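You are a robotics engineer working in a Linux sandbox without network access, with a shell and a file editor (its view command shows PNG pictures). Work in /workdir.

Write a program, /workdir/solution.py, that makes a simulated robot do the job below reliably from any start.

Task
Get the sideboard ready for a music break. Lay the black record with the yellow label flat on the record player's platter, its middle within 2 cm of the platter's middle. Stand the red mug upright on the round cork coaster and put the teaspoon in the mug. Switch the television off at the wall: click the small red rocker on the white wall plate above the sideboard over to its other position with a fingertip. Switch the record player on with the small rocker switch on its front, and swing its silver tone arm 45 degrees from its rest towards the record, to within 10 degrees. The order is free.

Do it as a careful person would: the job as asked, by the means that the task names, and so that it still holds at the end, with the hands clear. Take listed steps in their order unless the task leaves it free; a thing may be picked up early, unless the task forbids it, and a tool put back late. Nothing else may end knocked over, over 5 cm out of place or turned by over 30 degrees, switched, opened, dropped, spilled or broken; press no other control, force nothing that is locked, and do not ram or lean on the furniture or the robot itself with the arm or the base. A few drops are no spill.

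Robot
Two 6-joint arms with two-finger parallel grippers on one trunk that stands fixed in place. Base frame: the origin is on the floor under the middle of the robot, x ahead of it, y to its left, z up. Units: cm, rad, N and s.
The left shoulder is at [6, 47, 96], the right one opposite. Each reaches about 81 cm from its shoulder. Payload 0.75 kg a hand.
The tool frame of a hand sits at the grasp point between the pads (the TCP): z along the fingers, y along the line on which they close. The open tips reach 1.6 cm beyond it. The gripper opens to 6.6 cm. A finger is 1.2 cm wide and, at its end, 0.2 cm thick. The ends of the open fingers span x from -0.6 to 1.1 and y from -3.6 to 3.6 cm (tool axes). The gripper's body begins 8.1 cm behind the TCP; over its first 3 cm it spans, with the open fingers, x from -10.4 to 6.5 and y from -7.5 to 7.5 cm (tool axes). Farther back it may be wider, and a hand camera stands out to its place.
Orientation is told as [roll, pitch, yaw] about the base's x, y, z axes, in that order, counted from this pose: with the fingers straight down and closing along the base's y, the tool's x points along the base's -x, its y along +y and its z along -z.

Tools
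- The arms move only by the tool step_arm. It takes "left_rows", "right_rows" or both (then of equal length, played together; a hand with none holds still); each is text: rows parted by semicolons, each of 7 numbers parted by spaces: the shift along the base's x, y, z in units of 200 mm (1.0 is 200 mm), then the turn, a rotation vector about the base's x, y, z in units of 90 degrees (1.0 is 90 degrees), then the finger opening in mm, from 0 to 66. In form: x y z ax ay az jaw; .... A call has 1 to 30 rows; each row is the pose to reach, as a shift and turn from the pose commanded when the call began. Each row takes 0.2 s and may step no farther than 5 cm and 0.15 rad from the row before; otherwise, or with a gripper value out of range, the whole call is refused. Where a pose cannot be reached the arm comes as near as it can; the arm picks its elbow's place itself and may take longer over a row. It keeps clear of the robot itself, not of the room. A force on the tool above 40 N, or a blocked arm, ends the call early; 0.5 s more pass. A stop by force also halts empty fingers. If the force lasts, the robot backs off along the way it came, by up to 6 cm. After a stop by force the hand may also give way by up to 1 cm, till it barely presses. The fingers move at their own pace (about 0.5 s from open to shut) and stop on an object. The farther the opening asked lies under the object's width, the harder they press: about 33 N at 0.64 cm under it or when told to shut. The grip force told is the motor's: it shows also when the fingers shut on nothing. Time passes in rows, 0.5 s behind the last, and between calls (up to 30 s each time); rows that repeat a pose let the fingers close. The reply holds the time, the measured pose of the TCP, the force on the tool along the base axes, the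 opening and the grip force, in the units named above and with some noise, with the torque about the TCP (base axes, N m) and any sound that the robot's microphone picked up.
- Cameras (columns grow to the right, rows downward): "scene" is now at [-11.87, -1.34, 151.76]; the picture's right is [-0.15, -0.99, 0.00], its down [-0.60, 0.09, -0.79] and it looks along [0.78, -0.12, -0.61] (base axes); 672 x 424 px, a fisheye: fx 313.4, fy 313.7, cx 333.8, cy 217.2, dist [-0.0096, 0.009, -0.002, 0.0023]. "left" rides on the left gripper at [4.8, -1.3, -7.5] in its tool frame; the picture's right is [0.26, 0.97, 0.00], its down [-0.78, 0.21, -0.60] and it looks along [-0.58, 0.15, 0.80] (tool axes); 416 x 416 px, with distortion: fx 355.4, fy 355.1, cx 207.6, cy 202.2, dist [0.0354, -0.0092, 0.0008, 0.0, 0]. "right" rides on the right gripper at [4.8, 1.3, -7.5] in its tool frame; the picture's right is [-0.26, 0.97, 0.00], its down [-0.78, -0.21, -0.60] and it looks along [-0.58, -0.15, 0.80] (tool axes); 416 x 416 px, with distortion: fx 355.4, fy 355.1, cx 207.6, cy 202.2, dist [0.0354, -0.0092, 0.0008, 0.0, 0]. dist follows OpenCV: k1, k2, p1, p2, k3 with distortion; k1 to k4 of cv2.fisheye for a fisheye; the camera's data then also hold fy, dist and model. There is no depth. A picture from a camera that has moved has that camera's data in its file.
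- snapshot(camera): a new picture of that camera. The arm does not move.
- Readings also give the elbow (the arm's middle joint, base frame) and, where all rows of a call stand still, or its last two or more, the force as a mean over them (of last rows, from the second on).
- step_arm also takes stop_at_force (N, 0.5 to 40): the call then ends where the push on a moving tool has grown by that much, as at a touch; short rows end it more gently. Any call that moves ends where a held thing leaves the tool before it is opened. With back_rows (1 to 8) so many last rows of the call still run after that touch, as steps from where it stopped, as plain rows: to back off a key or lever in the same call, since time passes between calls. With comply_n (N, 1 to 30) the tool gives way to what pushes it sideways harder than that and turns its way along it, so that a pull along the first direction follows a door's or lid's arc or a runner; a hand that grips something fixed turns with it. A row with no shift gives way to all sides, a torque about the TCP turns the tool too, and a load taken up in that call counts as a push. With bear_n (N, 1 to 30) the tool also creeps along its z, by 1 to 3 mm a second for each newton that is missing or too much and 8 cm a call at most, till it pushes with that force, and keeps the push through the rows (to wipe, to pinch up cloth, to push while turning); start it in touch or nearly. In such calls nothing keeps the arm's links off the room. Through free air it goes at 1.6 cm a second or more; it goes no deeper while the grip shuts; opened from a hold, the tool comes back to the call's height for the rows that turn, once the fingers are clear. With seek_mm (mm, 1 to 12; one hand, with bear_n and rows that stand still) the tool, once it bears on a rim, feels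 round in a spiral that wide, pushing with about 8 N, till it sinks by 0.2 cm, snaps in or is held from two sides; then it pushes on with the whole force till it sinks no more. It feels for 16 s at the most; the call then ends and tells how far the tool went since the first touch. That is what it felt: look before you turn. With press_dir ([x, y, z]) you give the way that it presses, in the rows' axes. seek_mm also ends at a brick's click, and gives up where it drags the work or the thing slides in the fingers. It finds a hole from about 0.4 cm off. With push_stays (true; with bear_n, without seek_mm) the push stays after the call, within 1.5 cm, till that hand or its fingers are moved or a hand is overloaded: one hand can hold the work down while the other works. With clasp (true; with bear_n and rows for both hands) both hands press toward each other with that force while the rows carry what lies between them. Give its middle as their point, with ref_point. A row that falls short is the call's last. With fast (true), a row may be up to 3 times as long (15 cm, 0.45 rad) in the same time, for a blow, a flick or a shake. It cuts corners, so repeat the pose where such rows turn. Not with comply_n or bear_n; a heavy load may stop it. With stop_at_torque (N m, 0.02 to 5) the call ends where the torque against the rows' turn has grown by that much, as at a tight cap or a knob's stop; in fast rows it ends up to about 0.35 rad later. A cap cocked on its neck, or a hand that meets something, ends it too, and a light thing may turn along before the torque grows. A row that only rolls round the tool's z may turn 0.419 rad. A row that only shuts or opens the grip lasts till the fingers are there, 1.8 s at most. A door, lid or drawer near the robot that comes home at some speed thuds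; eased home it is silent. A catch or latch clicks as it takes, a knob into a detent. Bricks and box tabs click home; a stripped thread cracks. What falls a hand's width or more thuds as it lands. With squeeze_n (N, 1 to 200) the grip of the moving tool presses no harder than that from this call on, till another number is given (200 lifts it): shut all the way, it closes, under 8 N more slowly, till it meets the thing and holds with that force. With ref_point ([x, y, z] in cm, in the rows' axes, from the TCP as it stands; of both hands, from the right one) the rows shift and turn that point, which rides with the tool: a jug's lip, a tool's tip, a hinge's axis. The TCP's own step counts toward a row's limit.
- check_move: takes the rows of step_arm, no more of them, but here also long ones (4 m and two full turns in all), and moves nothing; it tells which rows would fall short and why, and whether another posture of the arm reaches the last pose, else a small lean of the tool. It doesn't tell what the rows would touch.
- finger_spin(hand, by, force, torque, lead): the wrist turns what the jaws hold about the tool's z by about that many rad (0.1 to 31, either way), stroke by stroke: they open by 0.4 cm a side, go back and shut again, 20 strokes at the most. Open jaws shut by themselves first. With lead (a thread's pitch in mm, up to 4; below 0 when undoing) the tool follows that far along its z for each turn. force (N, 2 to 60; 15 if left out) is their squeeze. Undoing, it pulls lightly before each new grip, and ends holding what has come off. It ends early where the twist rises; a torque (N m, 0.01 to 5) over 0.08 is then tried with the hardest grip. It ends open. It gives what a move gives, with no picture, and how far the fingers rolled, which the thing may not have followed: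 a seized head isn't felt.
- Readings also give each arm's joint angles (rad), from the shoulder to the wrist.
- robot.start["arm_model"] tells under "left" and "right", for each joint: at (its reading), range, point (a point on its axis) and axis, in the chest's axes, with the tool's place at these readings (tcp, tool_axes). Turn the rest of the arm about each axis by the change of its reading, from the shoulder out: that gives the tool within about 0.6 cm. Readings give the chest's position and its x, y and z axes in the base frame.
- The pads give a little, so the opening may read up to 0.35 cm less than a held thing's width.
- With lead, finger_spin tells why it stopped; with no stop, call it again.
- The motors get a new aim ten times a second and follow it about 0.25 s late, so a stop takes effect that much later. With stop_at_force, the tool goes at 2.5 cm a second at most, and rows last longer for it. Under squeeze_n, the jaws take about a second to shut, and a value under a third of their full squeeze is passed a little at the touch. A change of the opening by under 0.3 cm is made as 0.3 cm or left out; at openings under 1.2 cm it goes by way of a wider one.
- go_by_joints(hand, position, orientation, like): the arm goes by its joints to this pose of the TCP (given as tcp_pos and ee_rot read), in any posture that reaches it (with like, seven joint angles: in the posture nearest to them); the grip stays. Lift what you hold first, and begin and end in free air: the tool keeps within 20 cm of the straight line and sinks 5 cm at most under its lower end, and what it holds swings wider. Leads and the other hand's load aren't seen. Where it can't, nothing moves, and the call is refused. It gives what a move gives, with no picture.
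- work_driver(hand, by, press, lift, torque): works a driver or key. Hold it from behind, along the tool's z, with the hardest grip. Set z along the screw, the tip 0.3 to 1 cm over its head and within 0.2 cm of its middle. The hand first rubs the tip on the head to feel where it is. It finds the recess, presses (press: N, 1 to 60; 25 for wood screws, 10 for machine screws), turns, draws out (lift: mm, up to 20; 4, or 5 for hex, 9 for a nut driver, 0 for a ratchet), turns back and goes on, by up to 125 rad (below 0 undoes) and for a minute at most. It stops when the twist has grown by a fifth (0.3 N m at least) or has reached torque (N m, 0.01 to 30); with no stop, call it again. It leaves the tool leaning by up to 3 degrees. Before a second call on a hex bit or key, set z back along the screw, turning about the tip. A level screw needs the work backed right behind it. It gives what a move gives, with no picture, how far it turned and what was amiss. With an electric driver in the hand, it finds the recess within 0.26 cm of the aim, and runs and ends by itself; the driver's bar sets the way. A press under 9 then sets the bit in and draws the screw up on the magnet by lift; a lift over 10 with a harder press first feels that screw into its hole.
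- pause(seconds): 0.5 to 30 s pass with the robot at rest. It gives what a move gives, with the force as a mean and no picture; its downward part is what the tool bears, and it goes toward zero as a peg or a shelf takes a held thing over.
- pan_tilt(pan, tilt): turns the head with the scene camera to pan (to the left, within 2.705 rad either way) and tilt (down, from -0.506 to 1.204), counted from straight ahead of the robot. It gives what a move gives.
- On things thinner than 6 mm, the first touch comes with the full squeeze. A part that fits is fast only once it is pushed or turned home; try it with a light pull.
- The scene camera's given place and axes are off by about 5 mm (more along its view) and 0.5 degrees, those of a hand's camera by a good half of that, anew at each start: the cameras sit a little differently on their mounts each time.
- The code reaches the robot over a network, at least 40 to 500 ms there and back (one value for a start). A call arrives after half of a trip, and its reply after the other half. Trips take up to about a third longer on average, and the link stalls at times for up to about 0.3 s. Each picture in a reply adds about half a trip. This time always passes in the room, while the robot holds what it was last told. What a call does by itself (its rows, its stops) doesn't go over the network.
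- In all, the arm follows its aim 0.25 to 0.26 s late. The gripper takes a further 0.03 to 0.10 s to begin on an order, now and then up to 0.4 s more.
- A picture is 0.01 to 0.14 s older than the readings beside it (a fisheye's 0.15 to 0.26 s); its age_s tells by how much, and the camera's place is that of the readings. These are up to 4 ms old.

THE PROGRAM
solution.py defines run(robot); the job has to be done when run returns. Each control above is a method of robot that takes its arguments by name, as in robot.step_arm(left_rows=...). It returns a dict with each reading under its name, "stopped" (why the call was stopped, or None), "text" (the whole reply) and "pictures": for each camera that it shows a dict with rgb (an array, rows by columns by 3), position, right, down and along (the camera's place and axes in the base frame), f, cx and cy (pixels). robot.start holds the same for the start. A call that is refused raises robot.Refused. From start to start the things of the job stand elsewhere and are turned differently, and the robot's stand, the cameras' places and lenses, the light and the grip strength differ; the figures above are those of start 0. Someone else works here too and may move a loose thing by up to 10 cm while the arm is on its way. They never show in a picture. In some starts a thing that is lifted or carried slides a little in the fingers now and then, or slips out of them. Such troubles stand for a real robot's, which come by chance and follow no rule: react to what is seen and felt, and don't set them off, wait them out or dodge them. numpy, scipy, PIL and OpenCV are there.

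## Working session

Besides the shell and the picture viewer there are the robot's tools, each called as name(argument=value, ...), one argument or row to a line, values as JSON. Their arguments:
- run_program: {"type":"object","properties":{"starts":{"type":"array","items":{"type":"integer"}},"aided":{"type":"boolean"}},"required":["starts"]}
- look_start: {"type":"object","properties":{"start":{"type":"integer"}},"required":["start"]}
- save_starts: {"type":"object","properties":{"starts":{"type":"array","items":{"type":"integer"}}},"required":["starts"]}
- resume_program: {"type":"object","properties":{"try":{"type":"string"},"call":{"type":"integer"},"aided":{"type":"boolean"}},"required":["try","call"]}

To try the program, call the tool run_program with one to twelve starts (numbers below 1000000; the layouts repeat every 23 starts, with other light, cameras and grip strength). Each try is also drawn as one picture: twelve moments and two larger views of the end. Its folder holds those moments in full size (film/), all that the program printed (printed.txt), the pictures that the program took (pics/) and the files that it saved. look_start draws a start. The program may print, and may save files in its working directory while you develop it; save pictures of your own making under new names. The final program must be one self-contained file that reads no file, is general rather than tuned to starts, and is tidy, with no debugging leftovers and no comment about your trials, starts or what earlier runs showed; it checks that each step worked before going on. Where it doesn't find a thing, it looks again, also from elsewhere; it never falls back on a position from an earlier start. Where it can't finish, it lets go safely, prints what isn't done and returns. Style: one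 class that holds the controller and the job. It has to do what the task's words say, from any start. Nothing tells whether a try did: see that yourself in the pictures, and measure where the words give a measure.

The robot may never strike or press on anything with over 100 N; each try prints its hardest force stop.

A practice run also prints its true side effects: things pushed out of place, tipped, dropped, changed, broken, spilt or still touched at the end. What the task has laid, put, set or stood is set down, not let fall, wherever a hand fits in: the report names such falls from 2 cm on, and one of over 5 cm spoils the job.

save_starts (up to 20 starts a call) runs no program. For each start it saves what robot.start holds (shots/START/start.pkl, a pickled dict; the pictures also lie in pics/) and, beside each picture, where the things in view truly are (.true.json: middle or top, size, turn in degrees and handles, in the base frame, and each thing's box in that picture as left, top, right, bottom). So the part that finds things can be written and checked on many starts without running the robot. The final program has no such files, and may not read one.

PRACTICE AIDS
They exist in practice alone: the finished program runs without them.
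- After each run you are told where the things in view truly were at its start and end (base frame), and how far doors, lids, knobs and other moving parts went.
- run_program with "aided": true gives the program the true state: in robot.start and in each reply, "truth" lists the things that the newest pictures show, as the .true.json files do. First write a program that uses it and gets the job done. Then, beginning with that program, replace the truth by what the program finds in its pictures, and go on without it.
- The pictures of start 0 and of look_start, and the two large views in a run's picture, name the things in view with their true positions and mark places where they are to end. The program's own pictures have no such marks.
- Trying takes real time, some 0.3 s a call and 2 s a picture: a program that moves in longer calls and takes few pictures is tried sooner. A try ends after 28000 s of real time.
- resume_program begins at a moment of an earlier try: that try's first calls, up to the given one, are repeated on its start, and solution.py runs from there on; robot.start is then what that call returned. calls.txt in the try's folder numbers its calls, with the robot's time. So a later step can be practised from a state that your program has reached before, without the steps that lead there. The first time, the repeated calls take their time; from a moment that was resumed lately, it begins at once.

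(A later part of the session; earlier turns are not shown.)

View /workdir/dev/s.png

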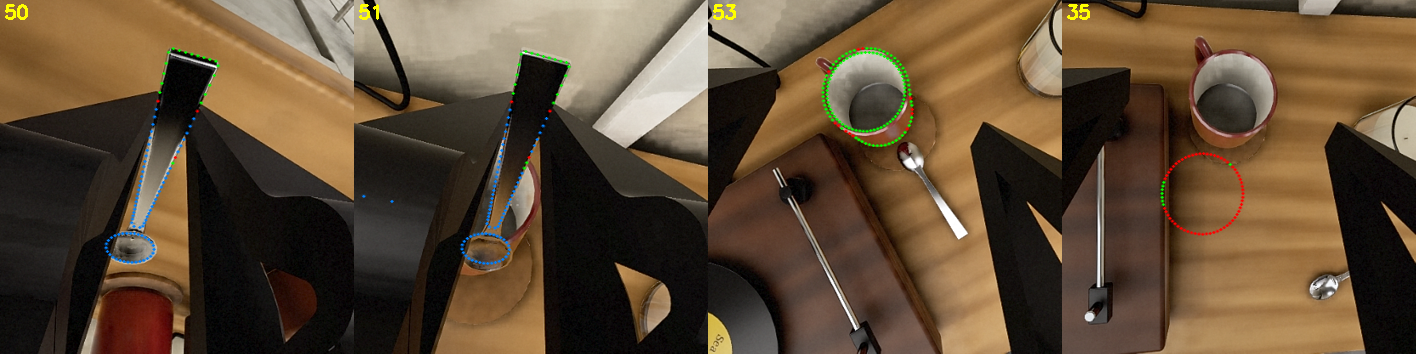

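```bash
cd /workdir/dev && wc -l *.py && cat a_head.py
```

```text
   440 a_head.py
   332 b_model.py
    21 c1.py
    22 c2.py
   242 c_move.py
   478 d_job.py
   117 e1.py
   106 e2.py
    19 e3.py
    96 e4.py
   208 e5.py
    39 e6.py
     5 ed.py
    93 edge.py
    12 f2.py
    30 fr.py
    15 k1.py
    14 k10.py
     4 k11.py
    20 k12.py
    12 k13.py
    12 k14.py
    10 k15.py
    12 k16.py
     4 k17.py
    18 k18.py
     7 k2.py
     7 k3.py
     9 k4.py
    10 k5.py
    10 k6.py
    17 k7.py
    18 k8.py
    16 k9.py
    69 kin.py
     9 mont.py
     7 o1.py
     9 o2.py
    21 o3.py
    36 o4.py
    17 o5.py
    36 off.py
     8 rv.py
    15 sheet.py
    18 t1.py
    36 t10.py
    15 t11.py
    24 t2.py
    31 t3.py
    19 t4.py
    15 t5.py
    37 t6.py
    14 t7.py
    45 t8.py
    28 t9.py
     8 tab.py
    70 tail_dev.py
     6 tail_t.py
     9 vw.py
    42 x1.py
    45 x2.py
    16 x3.py
    33 x4.py
  3213 total
"""Gets the sideboard ready for a music break.

The head camera finds the things. Outlines matched in every picture feed one Kalman filter
that holds the things' places and the errors of the arms and cameras. Each step is planned
with that model, looked at from close by, done and checked. Units: cm, rad, N.
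"""
import itertools

import cv2
import numpy as np
from scipy import ndimage
from scipy.spatial import ConvexHull
from scipy.spatial.transform import Rotation

DEG = np.pi / 180
HANDS = ('right', 'left')
UP = np.array([0., 0., 1.])
BOARD = 69.0                    # height of the sideboard; the filter corrects the robot's stand


# ---------------------------------------------------------------- poses

def frame(shift=(0, 0, 0), turn=(0, 0, 0)):
    """The 4 x 4 pose with this shift and rotation vector."""
    pose = np.eye(4)
    pose[:3, :3] = cv2.Rodrigues(np.array(turn, float))[0]
    pose[:3, 3] = shift
    return pose


def spin(axis, angle):
    """A turn about the x (0), y (1) or z (2) axis."""
    pose, i, j = np.eye(4), (axis + 1) % 3, (axis + 2) % 3
    pose[i, i] = pose[j, j] = np.cos(angle)
    pose[j, i], pose[i, j] = np.sin(angle), -np.sin(angle)
    return pose


def inverse(pose):
    out = np.eye(4)
    out[:3, :3] = pose[:3, :3].T
    out[:3, 3] = -out[:3, :3] @ pose[:3, 3]
    return out


def apply(pose, points):
    return np.asarray(points, float) @ pose[:3, :3].T + pose[:3, 3]


def turn_of(pose):
    return Rotation.from_matrix(pose[:3, :3]).as_rotvec()


def yaw_of(pose):
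    return np.arctan2(pose[1, 0], pose[0, 0])


def lean_of(pose):
    return np.arccos(np.clip(pose[2, 2], -1, 1))


def wrap(angle):
    return (angle + np.pi) % (2 * np.pi) - np.pi


def unit(vectors):
    return vectors / (np.linalg.norm(vectors, axis=-1, keepdims=True) + 1e-12)


def raised(pose, height):
    return frame(height * UP) @ pose


def backed(pose, distance):
    return pose @ frame((0, 0, -distance))


def pointing(place, azimuth, tilt, roll=0.0):
    """A tool pose: fingers tilted from straight down toward the azimuth, then rolled."""
    return frame(place) @ spin(2, azimuth) @ spin(1, np.pi - tilt) @ spin(2, roll)


def line(start, end, step=1.0):
    """Poses after start up to end, at most step cm and step times 3 degrees apart."""
    shift, turn = end[:3, 3] - start[:3, 3], turn_of(inverse(start) @ end)
    count = int(max(np.linalg.norm(shift), np.linalg.norm(turn) / (3 * DEG)) / step) + 1
    return [frame(shift * part) @ start @ frame(turn=turn * part)
            for part in np.arange(1, count + 1) / count]


# ---------------------------------------------------------------- the arms

SHOULDER = {'right': np.array([6., -47., 96.]), 'left': np.array([6., 47., 96.])}
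JOINT_SIGN = {'right': np.ones(6), 'left': np.array([-1., 1, 1, -1, 1, -1])}
UPPER_ARM, FOREARM, WRIST_TO_TCP = np.array([5.955, 0., 30.]), 30.0, 20.0
JOINT_LOW = np.array([-3.054, -1.815, 0.035, -3.054, -1.833, -3.054])
JOINT_HIGH = np.array([3.054, 1.222, 3.107, 3.054, 2.199, 3.054])
PLAY = np.array([0.2] * 3 + [0.3 * DEG] * 3)        # of a tool, from pose to pose
WIDE = 6.6                                          # the jaws fully open
PARKED = {'right': np.array([-0.4, -0.6, 2.0, 0, 1.3, 0]), 'left': np.array([0.3, -0.6, 2.0, 0, 1.3, 0])}
FLANGE = frame((WRIST_TO_TCP, 0, 0), (0, np.pi / 2, 0))


def links(hand, joints):
    """Poses of the elbow, the wrist and the tool."""
    elbow = frame(SHOULDER[hand]) @ spin(2, joints[0]) @ spin(1, joints[1]) @ frame(UPPER_ARM)
    wrist = elbow @ spin(1, joints[2] - np.pi / 2) @ frame((FOREARM, 0, 0))
    return elbow, wrist, wrist @ spin(0, joints[3]) @ spin(1, joints[4]) @ spin(0, joints[5]) @ FLANGE


def postures(hand, pose):
    """Joint angles that give this tool pose, with the wrist bent either way."""
    wrist = pose[:3, 3] - WRIST_TO_TCP * pose[:3, 2] - SHOULDER[hand]
    span, upper = np.linalg.norm(wrist), np.linalg.norm(UPPER_ARM)
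    if not 5 < span < upper + FOREARM - 0.3:
        return []
    crank = np.arctan2(UPPER_ARM[0], UPPER_ARM[2])
    waist = np.arctan2(wrist[1], wrist[0])
    shoulder = (np.arccos(wrist[2] / span) - crank
                - np.arccos((upper ** 2 + span ** 2 - FOREARM ** 2) / (2 * upper * span)))
    elbow = np.pi + crank - np.arccos((upper ** 2 + FOREARM ** 2 - span ** 2) / (2 * upper * FOREARM))
    rest = (spin(2, waist) @ spin(1, shoulder + elbow - np.pi / 2)).T[:3, :3] @ pose[:3, :3] @ FLANGE[:3, :3].T
    return [np.array([waist, shoulder, elbow, np.arctan2(side * rest[1, 0], -side * rest[2, 0]),
                      side * np.arccos(np.clip(rest[0, 0], -1, 1)),
                      np.arctan2(side * rest[0, 1], side * rest[0, 2])]) for side in (1, -1)]


def lags(hand, joints):
    """How far weight and friction keep the joints from their aim: after moving forward, and backward."""
    elbow, wrist, tool = ((link[:3, 3] - SHOULDER[hand]) @ spin(2, joints[0])[:3, 0] for link in links(hand, joints))
    levers = np.array([0, (wrist + tool) / 2, (wrist + tool) / 2 - elbow, 0, 0, 0]) / 100
    return np.array([(-0.18, -0.42, -0.35, -0.2, -0.2, -0.22) + levers * (0, 1.3, 0.7, 0, 0, 0),
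                     (0.17, 0.1, 0.42, 0.22, 0.3, 0.25) + levers * (0, 5.1, 1.3, 0, 0, 0)]) * DEG


def comfort(joints):
    """1 for an easy posture, less near a joint's end, a straight wrist or a stretched elbow."""
    to_end = np.minimum(joints - JOINT_LOW, JOINT_HIGH - joints) / (0.3, 0.1, 0.3, 0.3, 0.25, 0.3)
    return min(1, *to_end, abs(joints[4]) / 0.5, (joints[2] - 0.3) / 0.6)


# ---------------------------------------------------------------- shapes

def ring(radius, z, x=0.0, y=0.0, count=40):
    angles = np.arange(count) * 2 * np.pi / count
    return np.c_[x + radius * np.cos(angles), y + radius * np.sin(angles), np.full(count, z)]


def drum(radius, low, high, x=0.0, y=0.0):
    return np.vstack([ring(radius, low, x, y), ring(radius, high, x, y)])


def block(xs, ys, zs):
    return np.array(list(itertools.product(xs, ys, zs)), float)


def part(corners, cue=None, above=-np.inf):
    """A convex piece of a thing. Its outline is matched by the cue, above the given height."""
    planes = None
    if np.ptp(corners[:, 2]) > 0:
        planes = np.unique(ConvexHull(corners).equations.round(5), axis=0)
    return {'corners': corners, 'planes': planes, 'cue': cue, 'above': above}


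def finger(side, opening, sections):
    """Corners of a finger's cross sections, in the tool frame."""
    return np.array([[x, side * (opening / 2 + y), z]
                     for z, back, front, thick in sections for x in (back, front) for y in (0, thick)])


def hand_points(opening):
    """Points on a gripper's surface, in the tool frame."""
    sections = np.vstack([FINGER, (FINGER[1:] + FINGER[:-1]) / 2])
    return np.vstack([GRIPPER_BODY, finger(1, opening, sections), finger(-1, opening, sections)])


def hull_points(name, pose):
    """Some corners of a thing at this pose."""
    return apply(pose, np.vstack([piece['corners'][::1 + len(piece['corners']) // 30] for piece in SHAPES[name]]))


def gap(obstacles, points):
    """The least distance from the points to the solids; below zero inside one."""
    planes, firsts = obstacles
    return np.maximum.reduceat(points @ planes[:, :3].T + planes[:, 3], firsts, axis=1).min()


def spots(inside, reach=18.0):
    """The cells of a thing's own plan that lie inside a shape."""
    x, y = np.meshgrid(*[np.arange(-reach, reach + 0.01, CELL / 2)] * 2)
    return np.c_[x.ravel(), y.ravel()][inside(x, y).ravel()]


def disc(outer, inner=0.0):
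    return spots(lambda x, y: (np.hypot(x, y) <= outer) & (np.hypot(x, y) >= inner))


def oblong(half_x, half_y):
    return spots(lambda x, y: (abs(x) <= half_x) & (abs(y) <= half_y))


# A finger's cross sections: z, least x, greatest x, thickness.
FINGER = np.array([[1.6, -0.49, 0.48, 0.24], [0.0, -0.7, 0.87, 0.7], [-2.0, -0.96, 1.37, 1.27],
                   [-3.7, -1.9, 2.0, 2.1], [-5.4, -3.2, 3.2, 3.5], [-8.1, -3.3, 3.3, 3.8]])
GRIPPER_BODY = np.vstack([block((-3, 3), np.linspace(-7.5, 7.5, 7), (-8.1, -11)),
                          block((4.5, 6.5), (-2.5, 2.5), (-7.3, -10)),
                          block((-6.5, -10.4), (-2.4, 2.4), (-10, -14.5)),
                          *[ring(3.6, z, count=8) for z in (-13, -16.5, -20, -23)]])

# Each thing has its origin under its middle; rockers and the tone arm have theirs at the pivot.
RECORD_RADIUS, MUG_RADIUS, MUG_HEIGHT, COASTER_HEIGHT, SPOON_END = 8.6, 4.0, 9.0, 0.6, 6.5
PLATTER = np.array([0., 4., 7.4])                   # the middle of its top, on the player
TONE_PIVOT, TONE_PIN = np.array([8.5, -12., 8.]), np.array([-15.5, 0., 2.3])
PLAYER_ROCKER, ROCKER_THROW = np.array([-13.4, -12., 3.4]), 12 * DEG
ROCKER = block((-0.45, 0.27), (-0.73, 0.73), (-1.3, 1.3))
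SHAPES = {
    'player': [part(block((-13, 13), (-17, 17), (0, 5.85)), 'dark', 5.0)],
    'platter': [part(drum(7.0, -1.55, -0.05)), part(ring(6.76, 0), 'dark')],
    'tone arm': [part(block((-16.9, 2.9), (-0.75, 0.75), (0, 1.3))),
                 part(block((-1.6, 1.6), (-1.6, 1.6), (-2.2, 1.3))),
                 part(drum(0.45, 1.3, 3.3, TONE_PIN[0]))],
    'record': [part(drum(RECORD_RADIUS, 0, 0.2), 'black'), part(ring(4.0, 0.22), 'yellow')],
    'jar': [part(drum(4.2, -9, -0.1))],
    'mug': [part(np.vstack([ring(3.4, 0), drum(MUG_RADIUS, 0.9, MUG_HEIGHT)]), 'red', 0.8),
            part(ring(3.65, MUG_HEIGHT - 0.1), 'not red'),
            part(block((4, 7.3), (-0.7, 0.7), (2, 7.8)))],
    'coaster': [part(drum(4.7, 0, COASTER_HEIGHT - 0.35)), part(ring(4.78, 0.3), 'seam')],
    'spoon': [part(np.vstack([block([-SPOON_END], (-0.65, 0.65), (0, 0.25)),
                              block([2.8], (-0.27, 0.27), (0, 0.25))]), 'metal'),
              part(np.vstack([ring(1, 0.6) * (1.85, 1.25, 1), [[0, 0, 0]]]) + (4.7, 0, 0), 'metal')],
    'radio': [part(block((-7, 6), (-13.5, 13.5), (0, 14.5))), part(block((0, 5.5), (-13, 0), (14, 35)))],
    'wall plate': [part(block((0.3, 3), (-4.3, 4.3), (-4.3, 4.3))),
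                   part(block((-0.7, 9), (-150, 150), (-60, -6))),       # plugs and cables
                   part(block((0.5, 9), (-150, 150), (-6, 60))),
                   part(block((-7, 9), (-150, 150), (11.5, 99)))],       # television
    'wall rocker': [part(ROCKER, 'red')],
    'player rocker': [part(ROCKER, 'white')],
    'room': [part(block((25, 150), (-150, 150), (0, BOARD))),
             part(block((-60, 18), (-70, 70), (0, 84))),                 # the robot's own trunk
             part(block((-60, 2), (-25, 25), (0, 170))),
             *[part(block((-60, 150), (76 * side, 150 * side), (0, 170))) for side in (1, -1)]]}
SHAPES.update(dict.fromkeys(HANDS, [part(finger(side, WIDE, FINGER[:3]), 'dark', -1.2) for side in (1, -1)]))
LANDMARKS = ('player', 'platter', 'player rocker', 'wall rocker', 'record')

# Colour weights under which a part is brighter than what lies around it.
CUES = {'dark': (-0.3, -0.5, -0.2), 'seam': (-0.3, -0.5, -0.2), 'yellow': (0.6, 0.6, -0.6),
        'black': (-1, 0, 0.6), 'white': (0, 0.3, 0.7), 'red': (1, -1.55, 0), 'not red': (-1.3, 1.5, 0),
        'metal': (-1, 0, 1)}

# Seen from above: the yaws to try, and patches of (colour, height, cells, share that is enough).
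CELL = 0.5
PLAN = np.stack(np.meshgrid(np.arange(22, 95, CELL), np.arange(-100, 70, CELL), indexing='ij'), -1)
PATTERNS = {
    'player': (np.arange(-24, 25, 3), [('brown', 5.8, oblong(13, 17), 1), ('brown', 0.5, oblong(13, 17), 1)]),
    'radio': (np.arange(-30, 31, 6), [('green', 14, oblong(5.5, 13), 1), ('pale', 1, oblong(5.5, 13), 1)]),
    'record': ([0], [('yellow', 0.2, disc(3.8), 1), ('black', 0.2, disc(8.2, 4.4), 0.8)]),
    'mug': ([0], [('white', 9, disc(3.5), 1), ('covered', 1, disc(3.9), 1), ('red', 3, disc(6), 0.1)]),
    'coaster': ([0], [('cork', 0.5, disc(4.6), 1), ('wood', 0.5, disc(6.3, 5), 0.7)]),
    'spoon': (np.arange(0, 360, 7.5), [
        ('metal', 0.3, spots(lambda x, y: (abs(x + 1.9) < 4.6) & (abs(y) < 0.3)), 1),
        ('metal', 0.5, spots(lambda x, y: np.hypot((x - 4.7) / 1.8, y / 1.2) < 1), 1),
        ('bare', 0, spots(lambda x, y: (abs(x + 2.3) < 4.4) & (abs(y - 1.6) < 0.4)), 0.9),
        ('bare', 0, spots(lambda x, y: (abs(x + 2.3) < 4.4) & (abs(y + 1.6) < 0.4)), 0.9),
        ('bare', 0, spots(lambda x, y: (abs(np.hypot(x - 4.7, y) - 2.9) < 0.3) & (x > 4)), 0.8)])}


# ---------------------------------------------------------------- how things are taken and set down

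TIP = 1.6                       # from the grasp point to the fingertips
RECORD_BITE = 2.0               # how far the fingertips reach in over the record's rim
MUG_FLOOR = 0.7
TOP_OF = {'coaster': COASTER_HEIGHT, 'platter': 0.0, 'free spot': 0.0}
HANDLE_LINE = np.array([[r, 0, z] for r, z in ((4.9, 7.3), (5.4, 7.3), (5.9, 7.1), (6.4, 6.6), (6.7, 5.8), (6.7, 4.5))])
SPOON_IN_MUG = np.linspace((4, 0, MUG_HEIGHT + 0.6), (5, 0, MUG_HEIGHT + 2), 9)       # what stands out of it
TONE_GOAL = 45 * DEG
ALL_ROUND = [(0, 0)] + list(itertools.product(range(-120, 121, 30), (15, 30, 45)))     # azimuth, tilt
ASIDE = list(itertools.product((-55, -45, 45, 55), (45, 60, 75, 90)))
ABOVE = [sight for sight in ALL_ROUND if sight[1] <= 15]
GOES_TO = {'record': 'platter', 'mug': 'coaster', 'spoon': 'mug'}
JAWS_TO_TAKE = {'record': 4.0, 'mug': 3.6, 'spoon': 3.2}
JAWS_TO_LEAVE = {'record': 3.0, 'mug': 3.4, 'spoon': 2.6}
HELD_WIDTH = {'record': (-1, 0.6), 'mug': (0.15, 1.9), 'spoon': (0.25, 1.6)}


def grasps(name):
    """Ways to take a thing, as (liking, tool poses from a look to the grip), in its own frame."""
    if name == 'record':
        for azimuth, pitch, roll in itertools.product(np.arange(-90, 91, 10) * DEG, (3, 7, 12), (90, -90)):
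            grip = pointing((RECORD_BITE - TIP - RECORD_RADIUS, 0, 0.3 + 0.08 * pitch), 0, (90 - pitch) * DEG, roll * DEG)
            yield -0.08 * pitch, [spin(2, azimuth) @ frame(shift) @ grip for shift in ((-6, 0, 3), (-3.7, 0, 0), (0, 0, 0))]
    elif name == 'mug':
        for around, side, tilt in itertools.product(np.arange(45, 316, 15) * DEG, (1, -1), (10, 22, 34, 46)):
            depth = 3.0 - 0.024 * tilt
            for roll in (0, np.pi):
                wall = pointing((MUG_RADIUS - 0.35, 0, MUG_HEIGHT - depth / 2), side * 90 * DEG, tilt * DEG, roll)
                grip = spin(2, around) @ backed(wall, TIP - 0.4 * depth / np.cos(tilt * DEG))
                yield -(tilt / 40) ** 2, [raised(backed(grip, 4), 3), raised(backed(grip, 1), depth), grip]
    else:
        for inward, tilt, roll in itertools.product((2.4, 4, 6, 8), np.arange(-48, 49, 12) * DEG, (0, np.pi)):
            grip = backed(pointing((inward - SPOON_END, 0, 0.5 * abs(np.sin(tilt)) - 0.1), 0, tilt, roll), TIP)
            yield -abs(tilt) - 0.6 * inward, [raised(backed(grip, 4), 1), raised(grip, 1.5), grip]


def in_hand(name, grip):
    """A thing's pose in the tool frame, once the fingers have shut at this pose in its own frame."""
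    if name == 'record':
        side = np.sign(grip[2, 1]) * 90 * DEG
        grip = pointing((*grip[:2, 3], 0.1), np.arctan2(grip[1, 2], grip[0, 2]), 90 * DEG, side)
    return inverse(grip)


def placings(name, held, support):
    """Ways to set a thing down, as (liking, tool poses from above to the end), in its support's frame.

    The record lands far side first and lies down flat between the giving fingers. It stays
    as far short of the platter's middle as the fingers' room and the arm's reach demand.
    """
    grip = inverse(held)
    if support == 'platter':
        from_rim = frame((RECORD_RADIUS, 0, 0)) @ spin(2, -np.arctan2(grip[1, 2], grip[0, 2])) @ grip
        for short, azimuth, pitch in itertools.product((0.6, 2.2, 3.8), np.arange(-45, 51, 5) * DEG, (26, 32, 38)):
            middle = -short * spin(2, 0.7 * azimuth)[:3, 0]
            rim = frame(middle) @ spin(2, azimuth) @ frame((-RECORD_RADIUS, 0, 0))
            yield -0.03 * pitch - 0.2 * short, [raised(rim, height) @ spin(1, angle * DEG) @ from_rim
                                                for height, angle in ((8.5, 12), (5.5, 17), (0.95, pitch))]
    elif support == 'mug':
        for azimuth, slope in itertools.product(np.arange(0, 360, 15) * DEG, np.array([72, 84, 96, 108]) * DEG):
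            bowl = spin(2, azimuth) @ frame((2.5 * np.cos(slope), 0, MUG_FLOOR + 0.3)) @ spin(1, slope)
            yield abs(np.cos(slope)), [raised(bowl, height) @ frame((-SPOON_END, 0, -0.4)) @ grip for height in (11, 5, 0)]
    else:
        for yaw in (np.arange(0, 360, 15) if support == 'coaster' else np.array([0, 10, -10])) * DEG:
            yield 0, [frame((0, 0, TOP_OF[support] + height)) @ spin(2, yaw) @ grip for height in (4.5, 1.2, -0.2)]


# ---------------------------------------------------------------- pictures

def project(picture, points):
    """Pixels of points given in the camera's own frame."""
    k = picture['dist']
    x, y, z = np.moveaxis(points, -1, 0)
    if picture['model'] == 'fisheye':
        off = np.hypot(x, y) + 1e-12
        angle = np.arctan2(off, z)
        scale = angle * np.polyval([k[3], k[2], k[1], k[0], 1], angle ** 2) / off
        u, v = x * scale, y * scale
    else:
        x, y = x / np.maximum(z, 1e-3), y / np.maximum(z, 1e-3)
        off = np.minimum(x * x + y * y, 2.0)
        scale = np.polyval([k[4], k[1], k[0], 1], off)
        u = x * scale + 2 * k[2] * x * y + k[3] * (off + 2 * x * x)
        v = y * scale + 2 * k[3] * x * y + k[2] * (off + 2 * y * y)
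    return np.stack([picture['cx'] + picture['f'] * u, picture['cy'] + picture['fy'] * v], -1)


def ray_of(picture, pixel):
    """The direction, in the camera's own frame, that shows at this pixel."""
    ray = UP.copy()
    for _ in range(30):
        ray[:2] += (pixel - project(picture, ray)) / picture['f']
    return unit(ray)


def camera_of(picture):
    """The camera's pose as the robot reads it."""
    pose = frame(picture['position'])
    pose[:3, :3] = Rotation.from_matrix(np.array([picture[k] for k in ('right', 'down', 'along')]).T).as_matrix()
    return pose


def sample(image, pixels, outside=0.0):
    return ndimage.map_coordinates(image, [pixels[..., 1], pixels[..., 0]], order=1, cval=outside)


def colour_classes(rgb):
    """How much each pixel looks like each material, measured against the sideboard's wood."""
    red, green, blue = np.moveaxis(rgb, -1, 0)
    traits = [rgb.mean(-1), (red - green) / (red + green + 10), (green - blue) / (green + blue + 10),
              (green - blue) / np.maximum(red - blue, 5)]
    oak = (traits[0] > 40) & (abs(traits[1] - 0.2) < 0.07) & (abs(traits[2] - 0.37) < 0.13)
    usual = [np.median(t[oak]) for t in traits] if oak.sum() > 500 else [70, 0.2, 0.36, 0.5]
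    light, redness, yellowness, hue = traits[0] / usual[0], *[t - u for t, u in zip(traits[1:], usual[1:])]
    bare = (light > 0.45) & (abs(redness) < 0.07) & (abs(yellowness) < 0.11)
    cork = bare * np.clip(-hue / 0.045, 0, 1)
    pale = (light > 0.75) & (redness < -0.08) & (yellowness < -0.17)
    leaf = pale & (redness < -0.205) & (yellowness > -0.3)
    ruby = (redness > 0.12) & (light > 0.15) & (hue < -0.3)
    classes = {'bare': bare, 'wood': bare - cork, 'cork': cork, 'pale': pale, 'green': leaf,
               'white': pale & ~leaf, 'red': ruby, 'covered': ~bare, 'black': light < 0.35,
               'brown': (light < 0.55) & (redness > -0.03),
               'yellow': (yellowness > 0.13) & (light > 0.9), 'metal': np.clip(-yellowness / 0.16 - 0.15, 0, 1) * (redness < 0.03)}
    return {name: image.astype(np.float32) for name, image in classes.items()}


def outline(corners, eye, spacing):
    """Points along a convex part's silhouette and its direction there; spacing is an angle."""
    rays = corners - eye
    axis = unit(unit(rays).mean(0))
    across = unit(np.cross(axis, np.eye(3)[np.argmin(abs(axis))]))
    if (rays @ axis).min() < 0.5:
        return np.zeros((0, 3)), np.zeros((0, 3))
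    flat = np.c_[rays @ across, rays @ np.cross(axis, across)] / (rays @ axis)[:, None]
    order = cv2.convexHull(flat.astype(np.float32), returnPoints=False).ravel()
    loop = np.r_[order, order[0]]
    walked = np.r_[0, np.cumsum(np.linalg.norm(np.diff(flat[loop], axis=0), axis=1))]
    count = int(np.clip(walked[-1] / spacing, 20, 70))
    at = np.interp((np.arange(count) + 0.5) * walked[-1] / count, walked, np.arange(len(loop)))
    first, along = corners[loop[at.astype(int)]], np.diff(corners[loop], axis=0)[at.astype(int)]
    return first + along * (at % 1)[:, None], unit(along)


def hidden_by(planes, points, eye, margin):
    """Which points a convex solid, grown by the margin, hides from the eye."""
    start = points @ planes[:, :3].T + planes[:, 3] - margin
    slope = (eye - points) @ planes[:, :3].T + 1e-9
    enter = np.where(slope < 0, -start / slope, -np.inf).max(1)
    leave = np.where(slope > 0, -start / slope, np.inf).min(1)
    return (enter < leave) & (enter > 0) & (enter < 1)


def edge_offsets(view, cues, pixels, normals, window):
    """How far along each normal the best edge lies, and whether there is one."""
    steps = np.arange(-window - 3, window + 3.01, 0.5)
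    spread = np.stack([-normals[:, 1], normals[:, 0]], 1)[:, None] * np.array([-1.2, 0, 1.2])[:, None]
    lines = pixels[:, None, None] + spread[:, :, None] + steps[:, None] * normals[:, None, None]
    strength = np.zeros((len(pixels), len(steps) - 12))
    for cue in set(cues):
        value = sample(view['cues'][cue], lines[cues == cue]).mean(1)
        if cue == 'seam':
            strength[cues == cue] = 1.5 * (value[:, 6:-6] - np.maximum(value[:, :-12], value[:, 12:]))
        else:
            strength[cues == cue] = value[:, 4:-8] - value[:, 8:-4]
    steps = steps[6:-6]
    strength *= sample(view['free'], lines[:, 1, 6:-6]) > 0.99
    best = np.argmax(strength * np.exp(-0.5 * (steps / window) ** 2), 1)
    rows, inner = np.arange(len(best)), np.clip(best, 1, len(steps) - 2)
    before, peak, after = (strength[rows, inner + k] for k in (-1, 0, 1))
    offset = steps[inner] + np.clip(0.25 * (before - after) / (before - 2 * peak + after - 1e-9), -0.5, 0.5)
    return offset, (best == inner) & (peak > 0.07) & (before > 0) & (after > 0)
```

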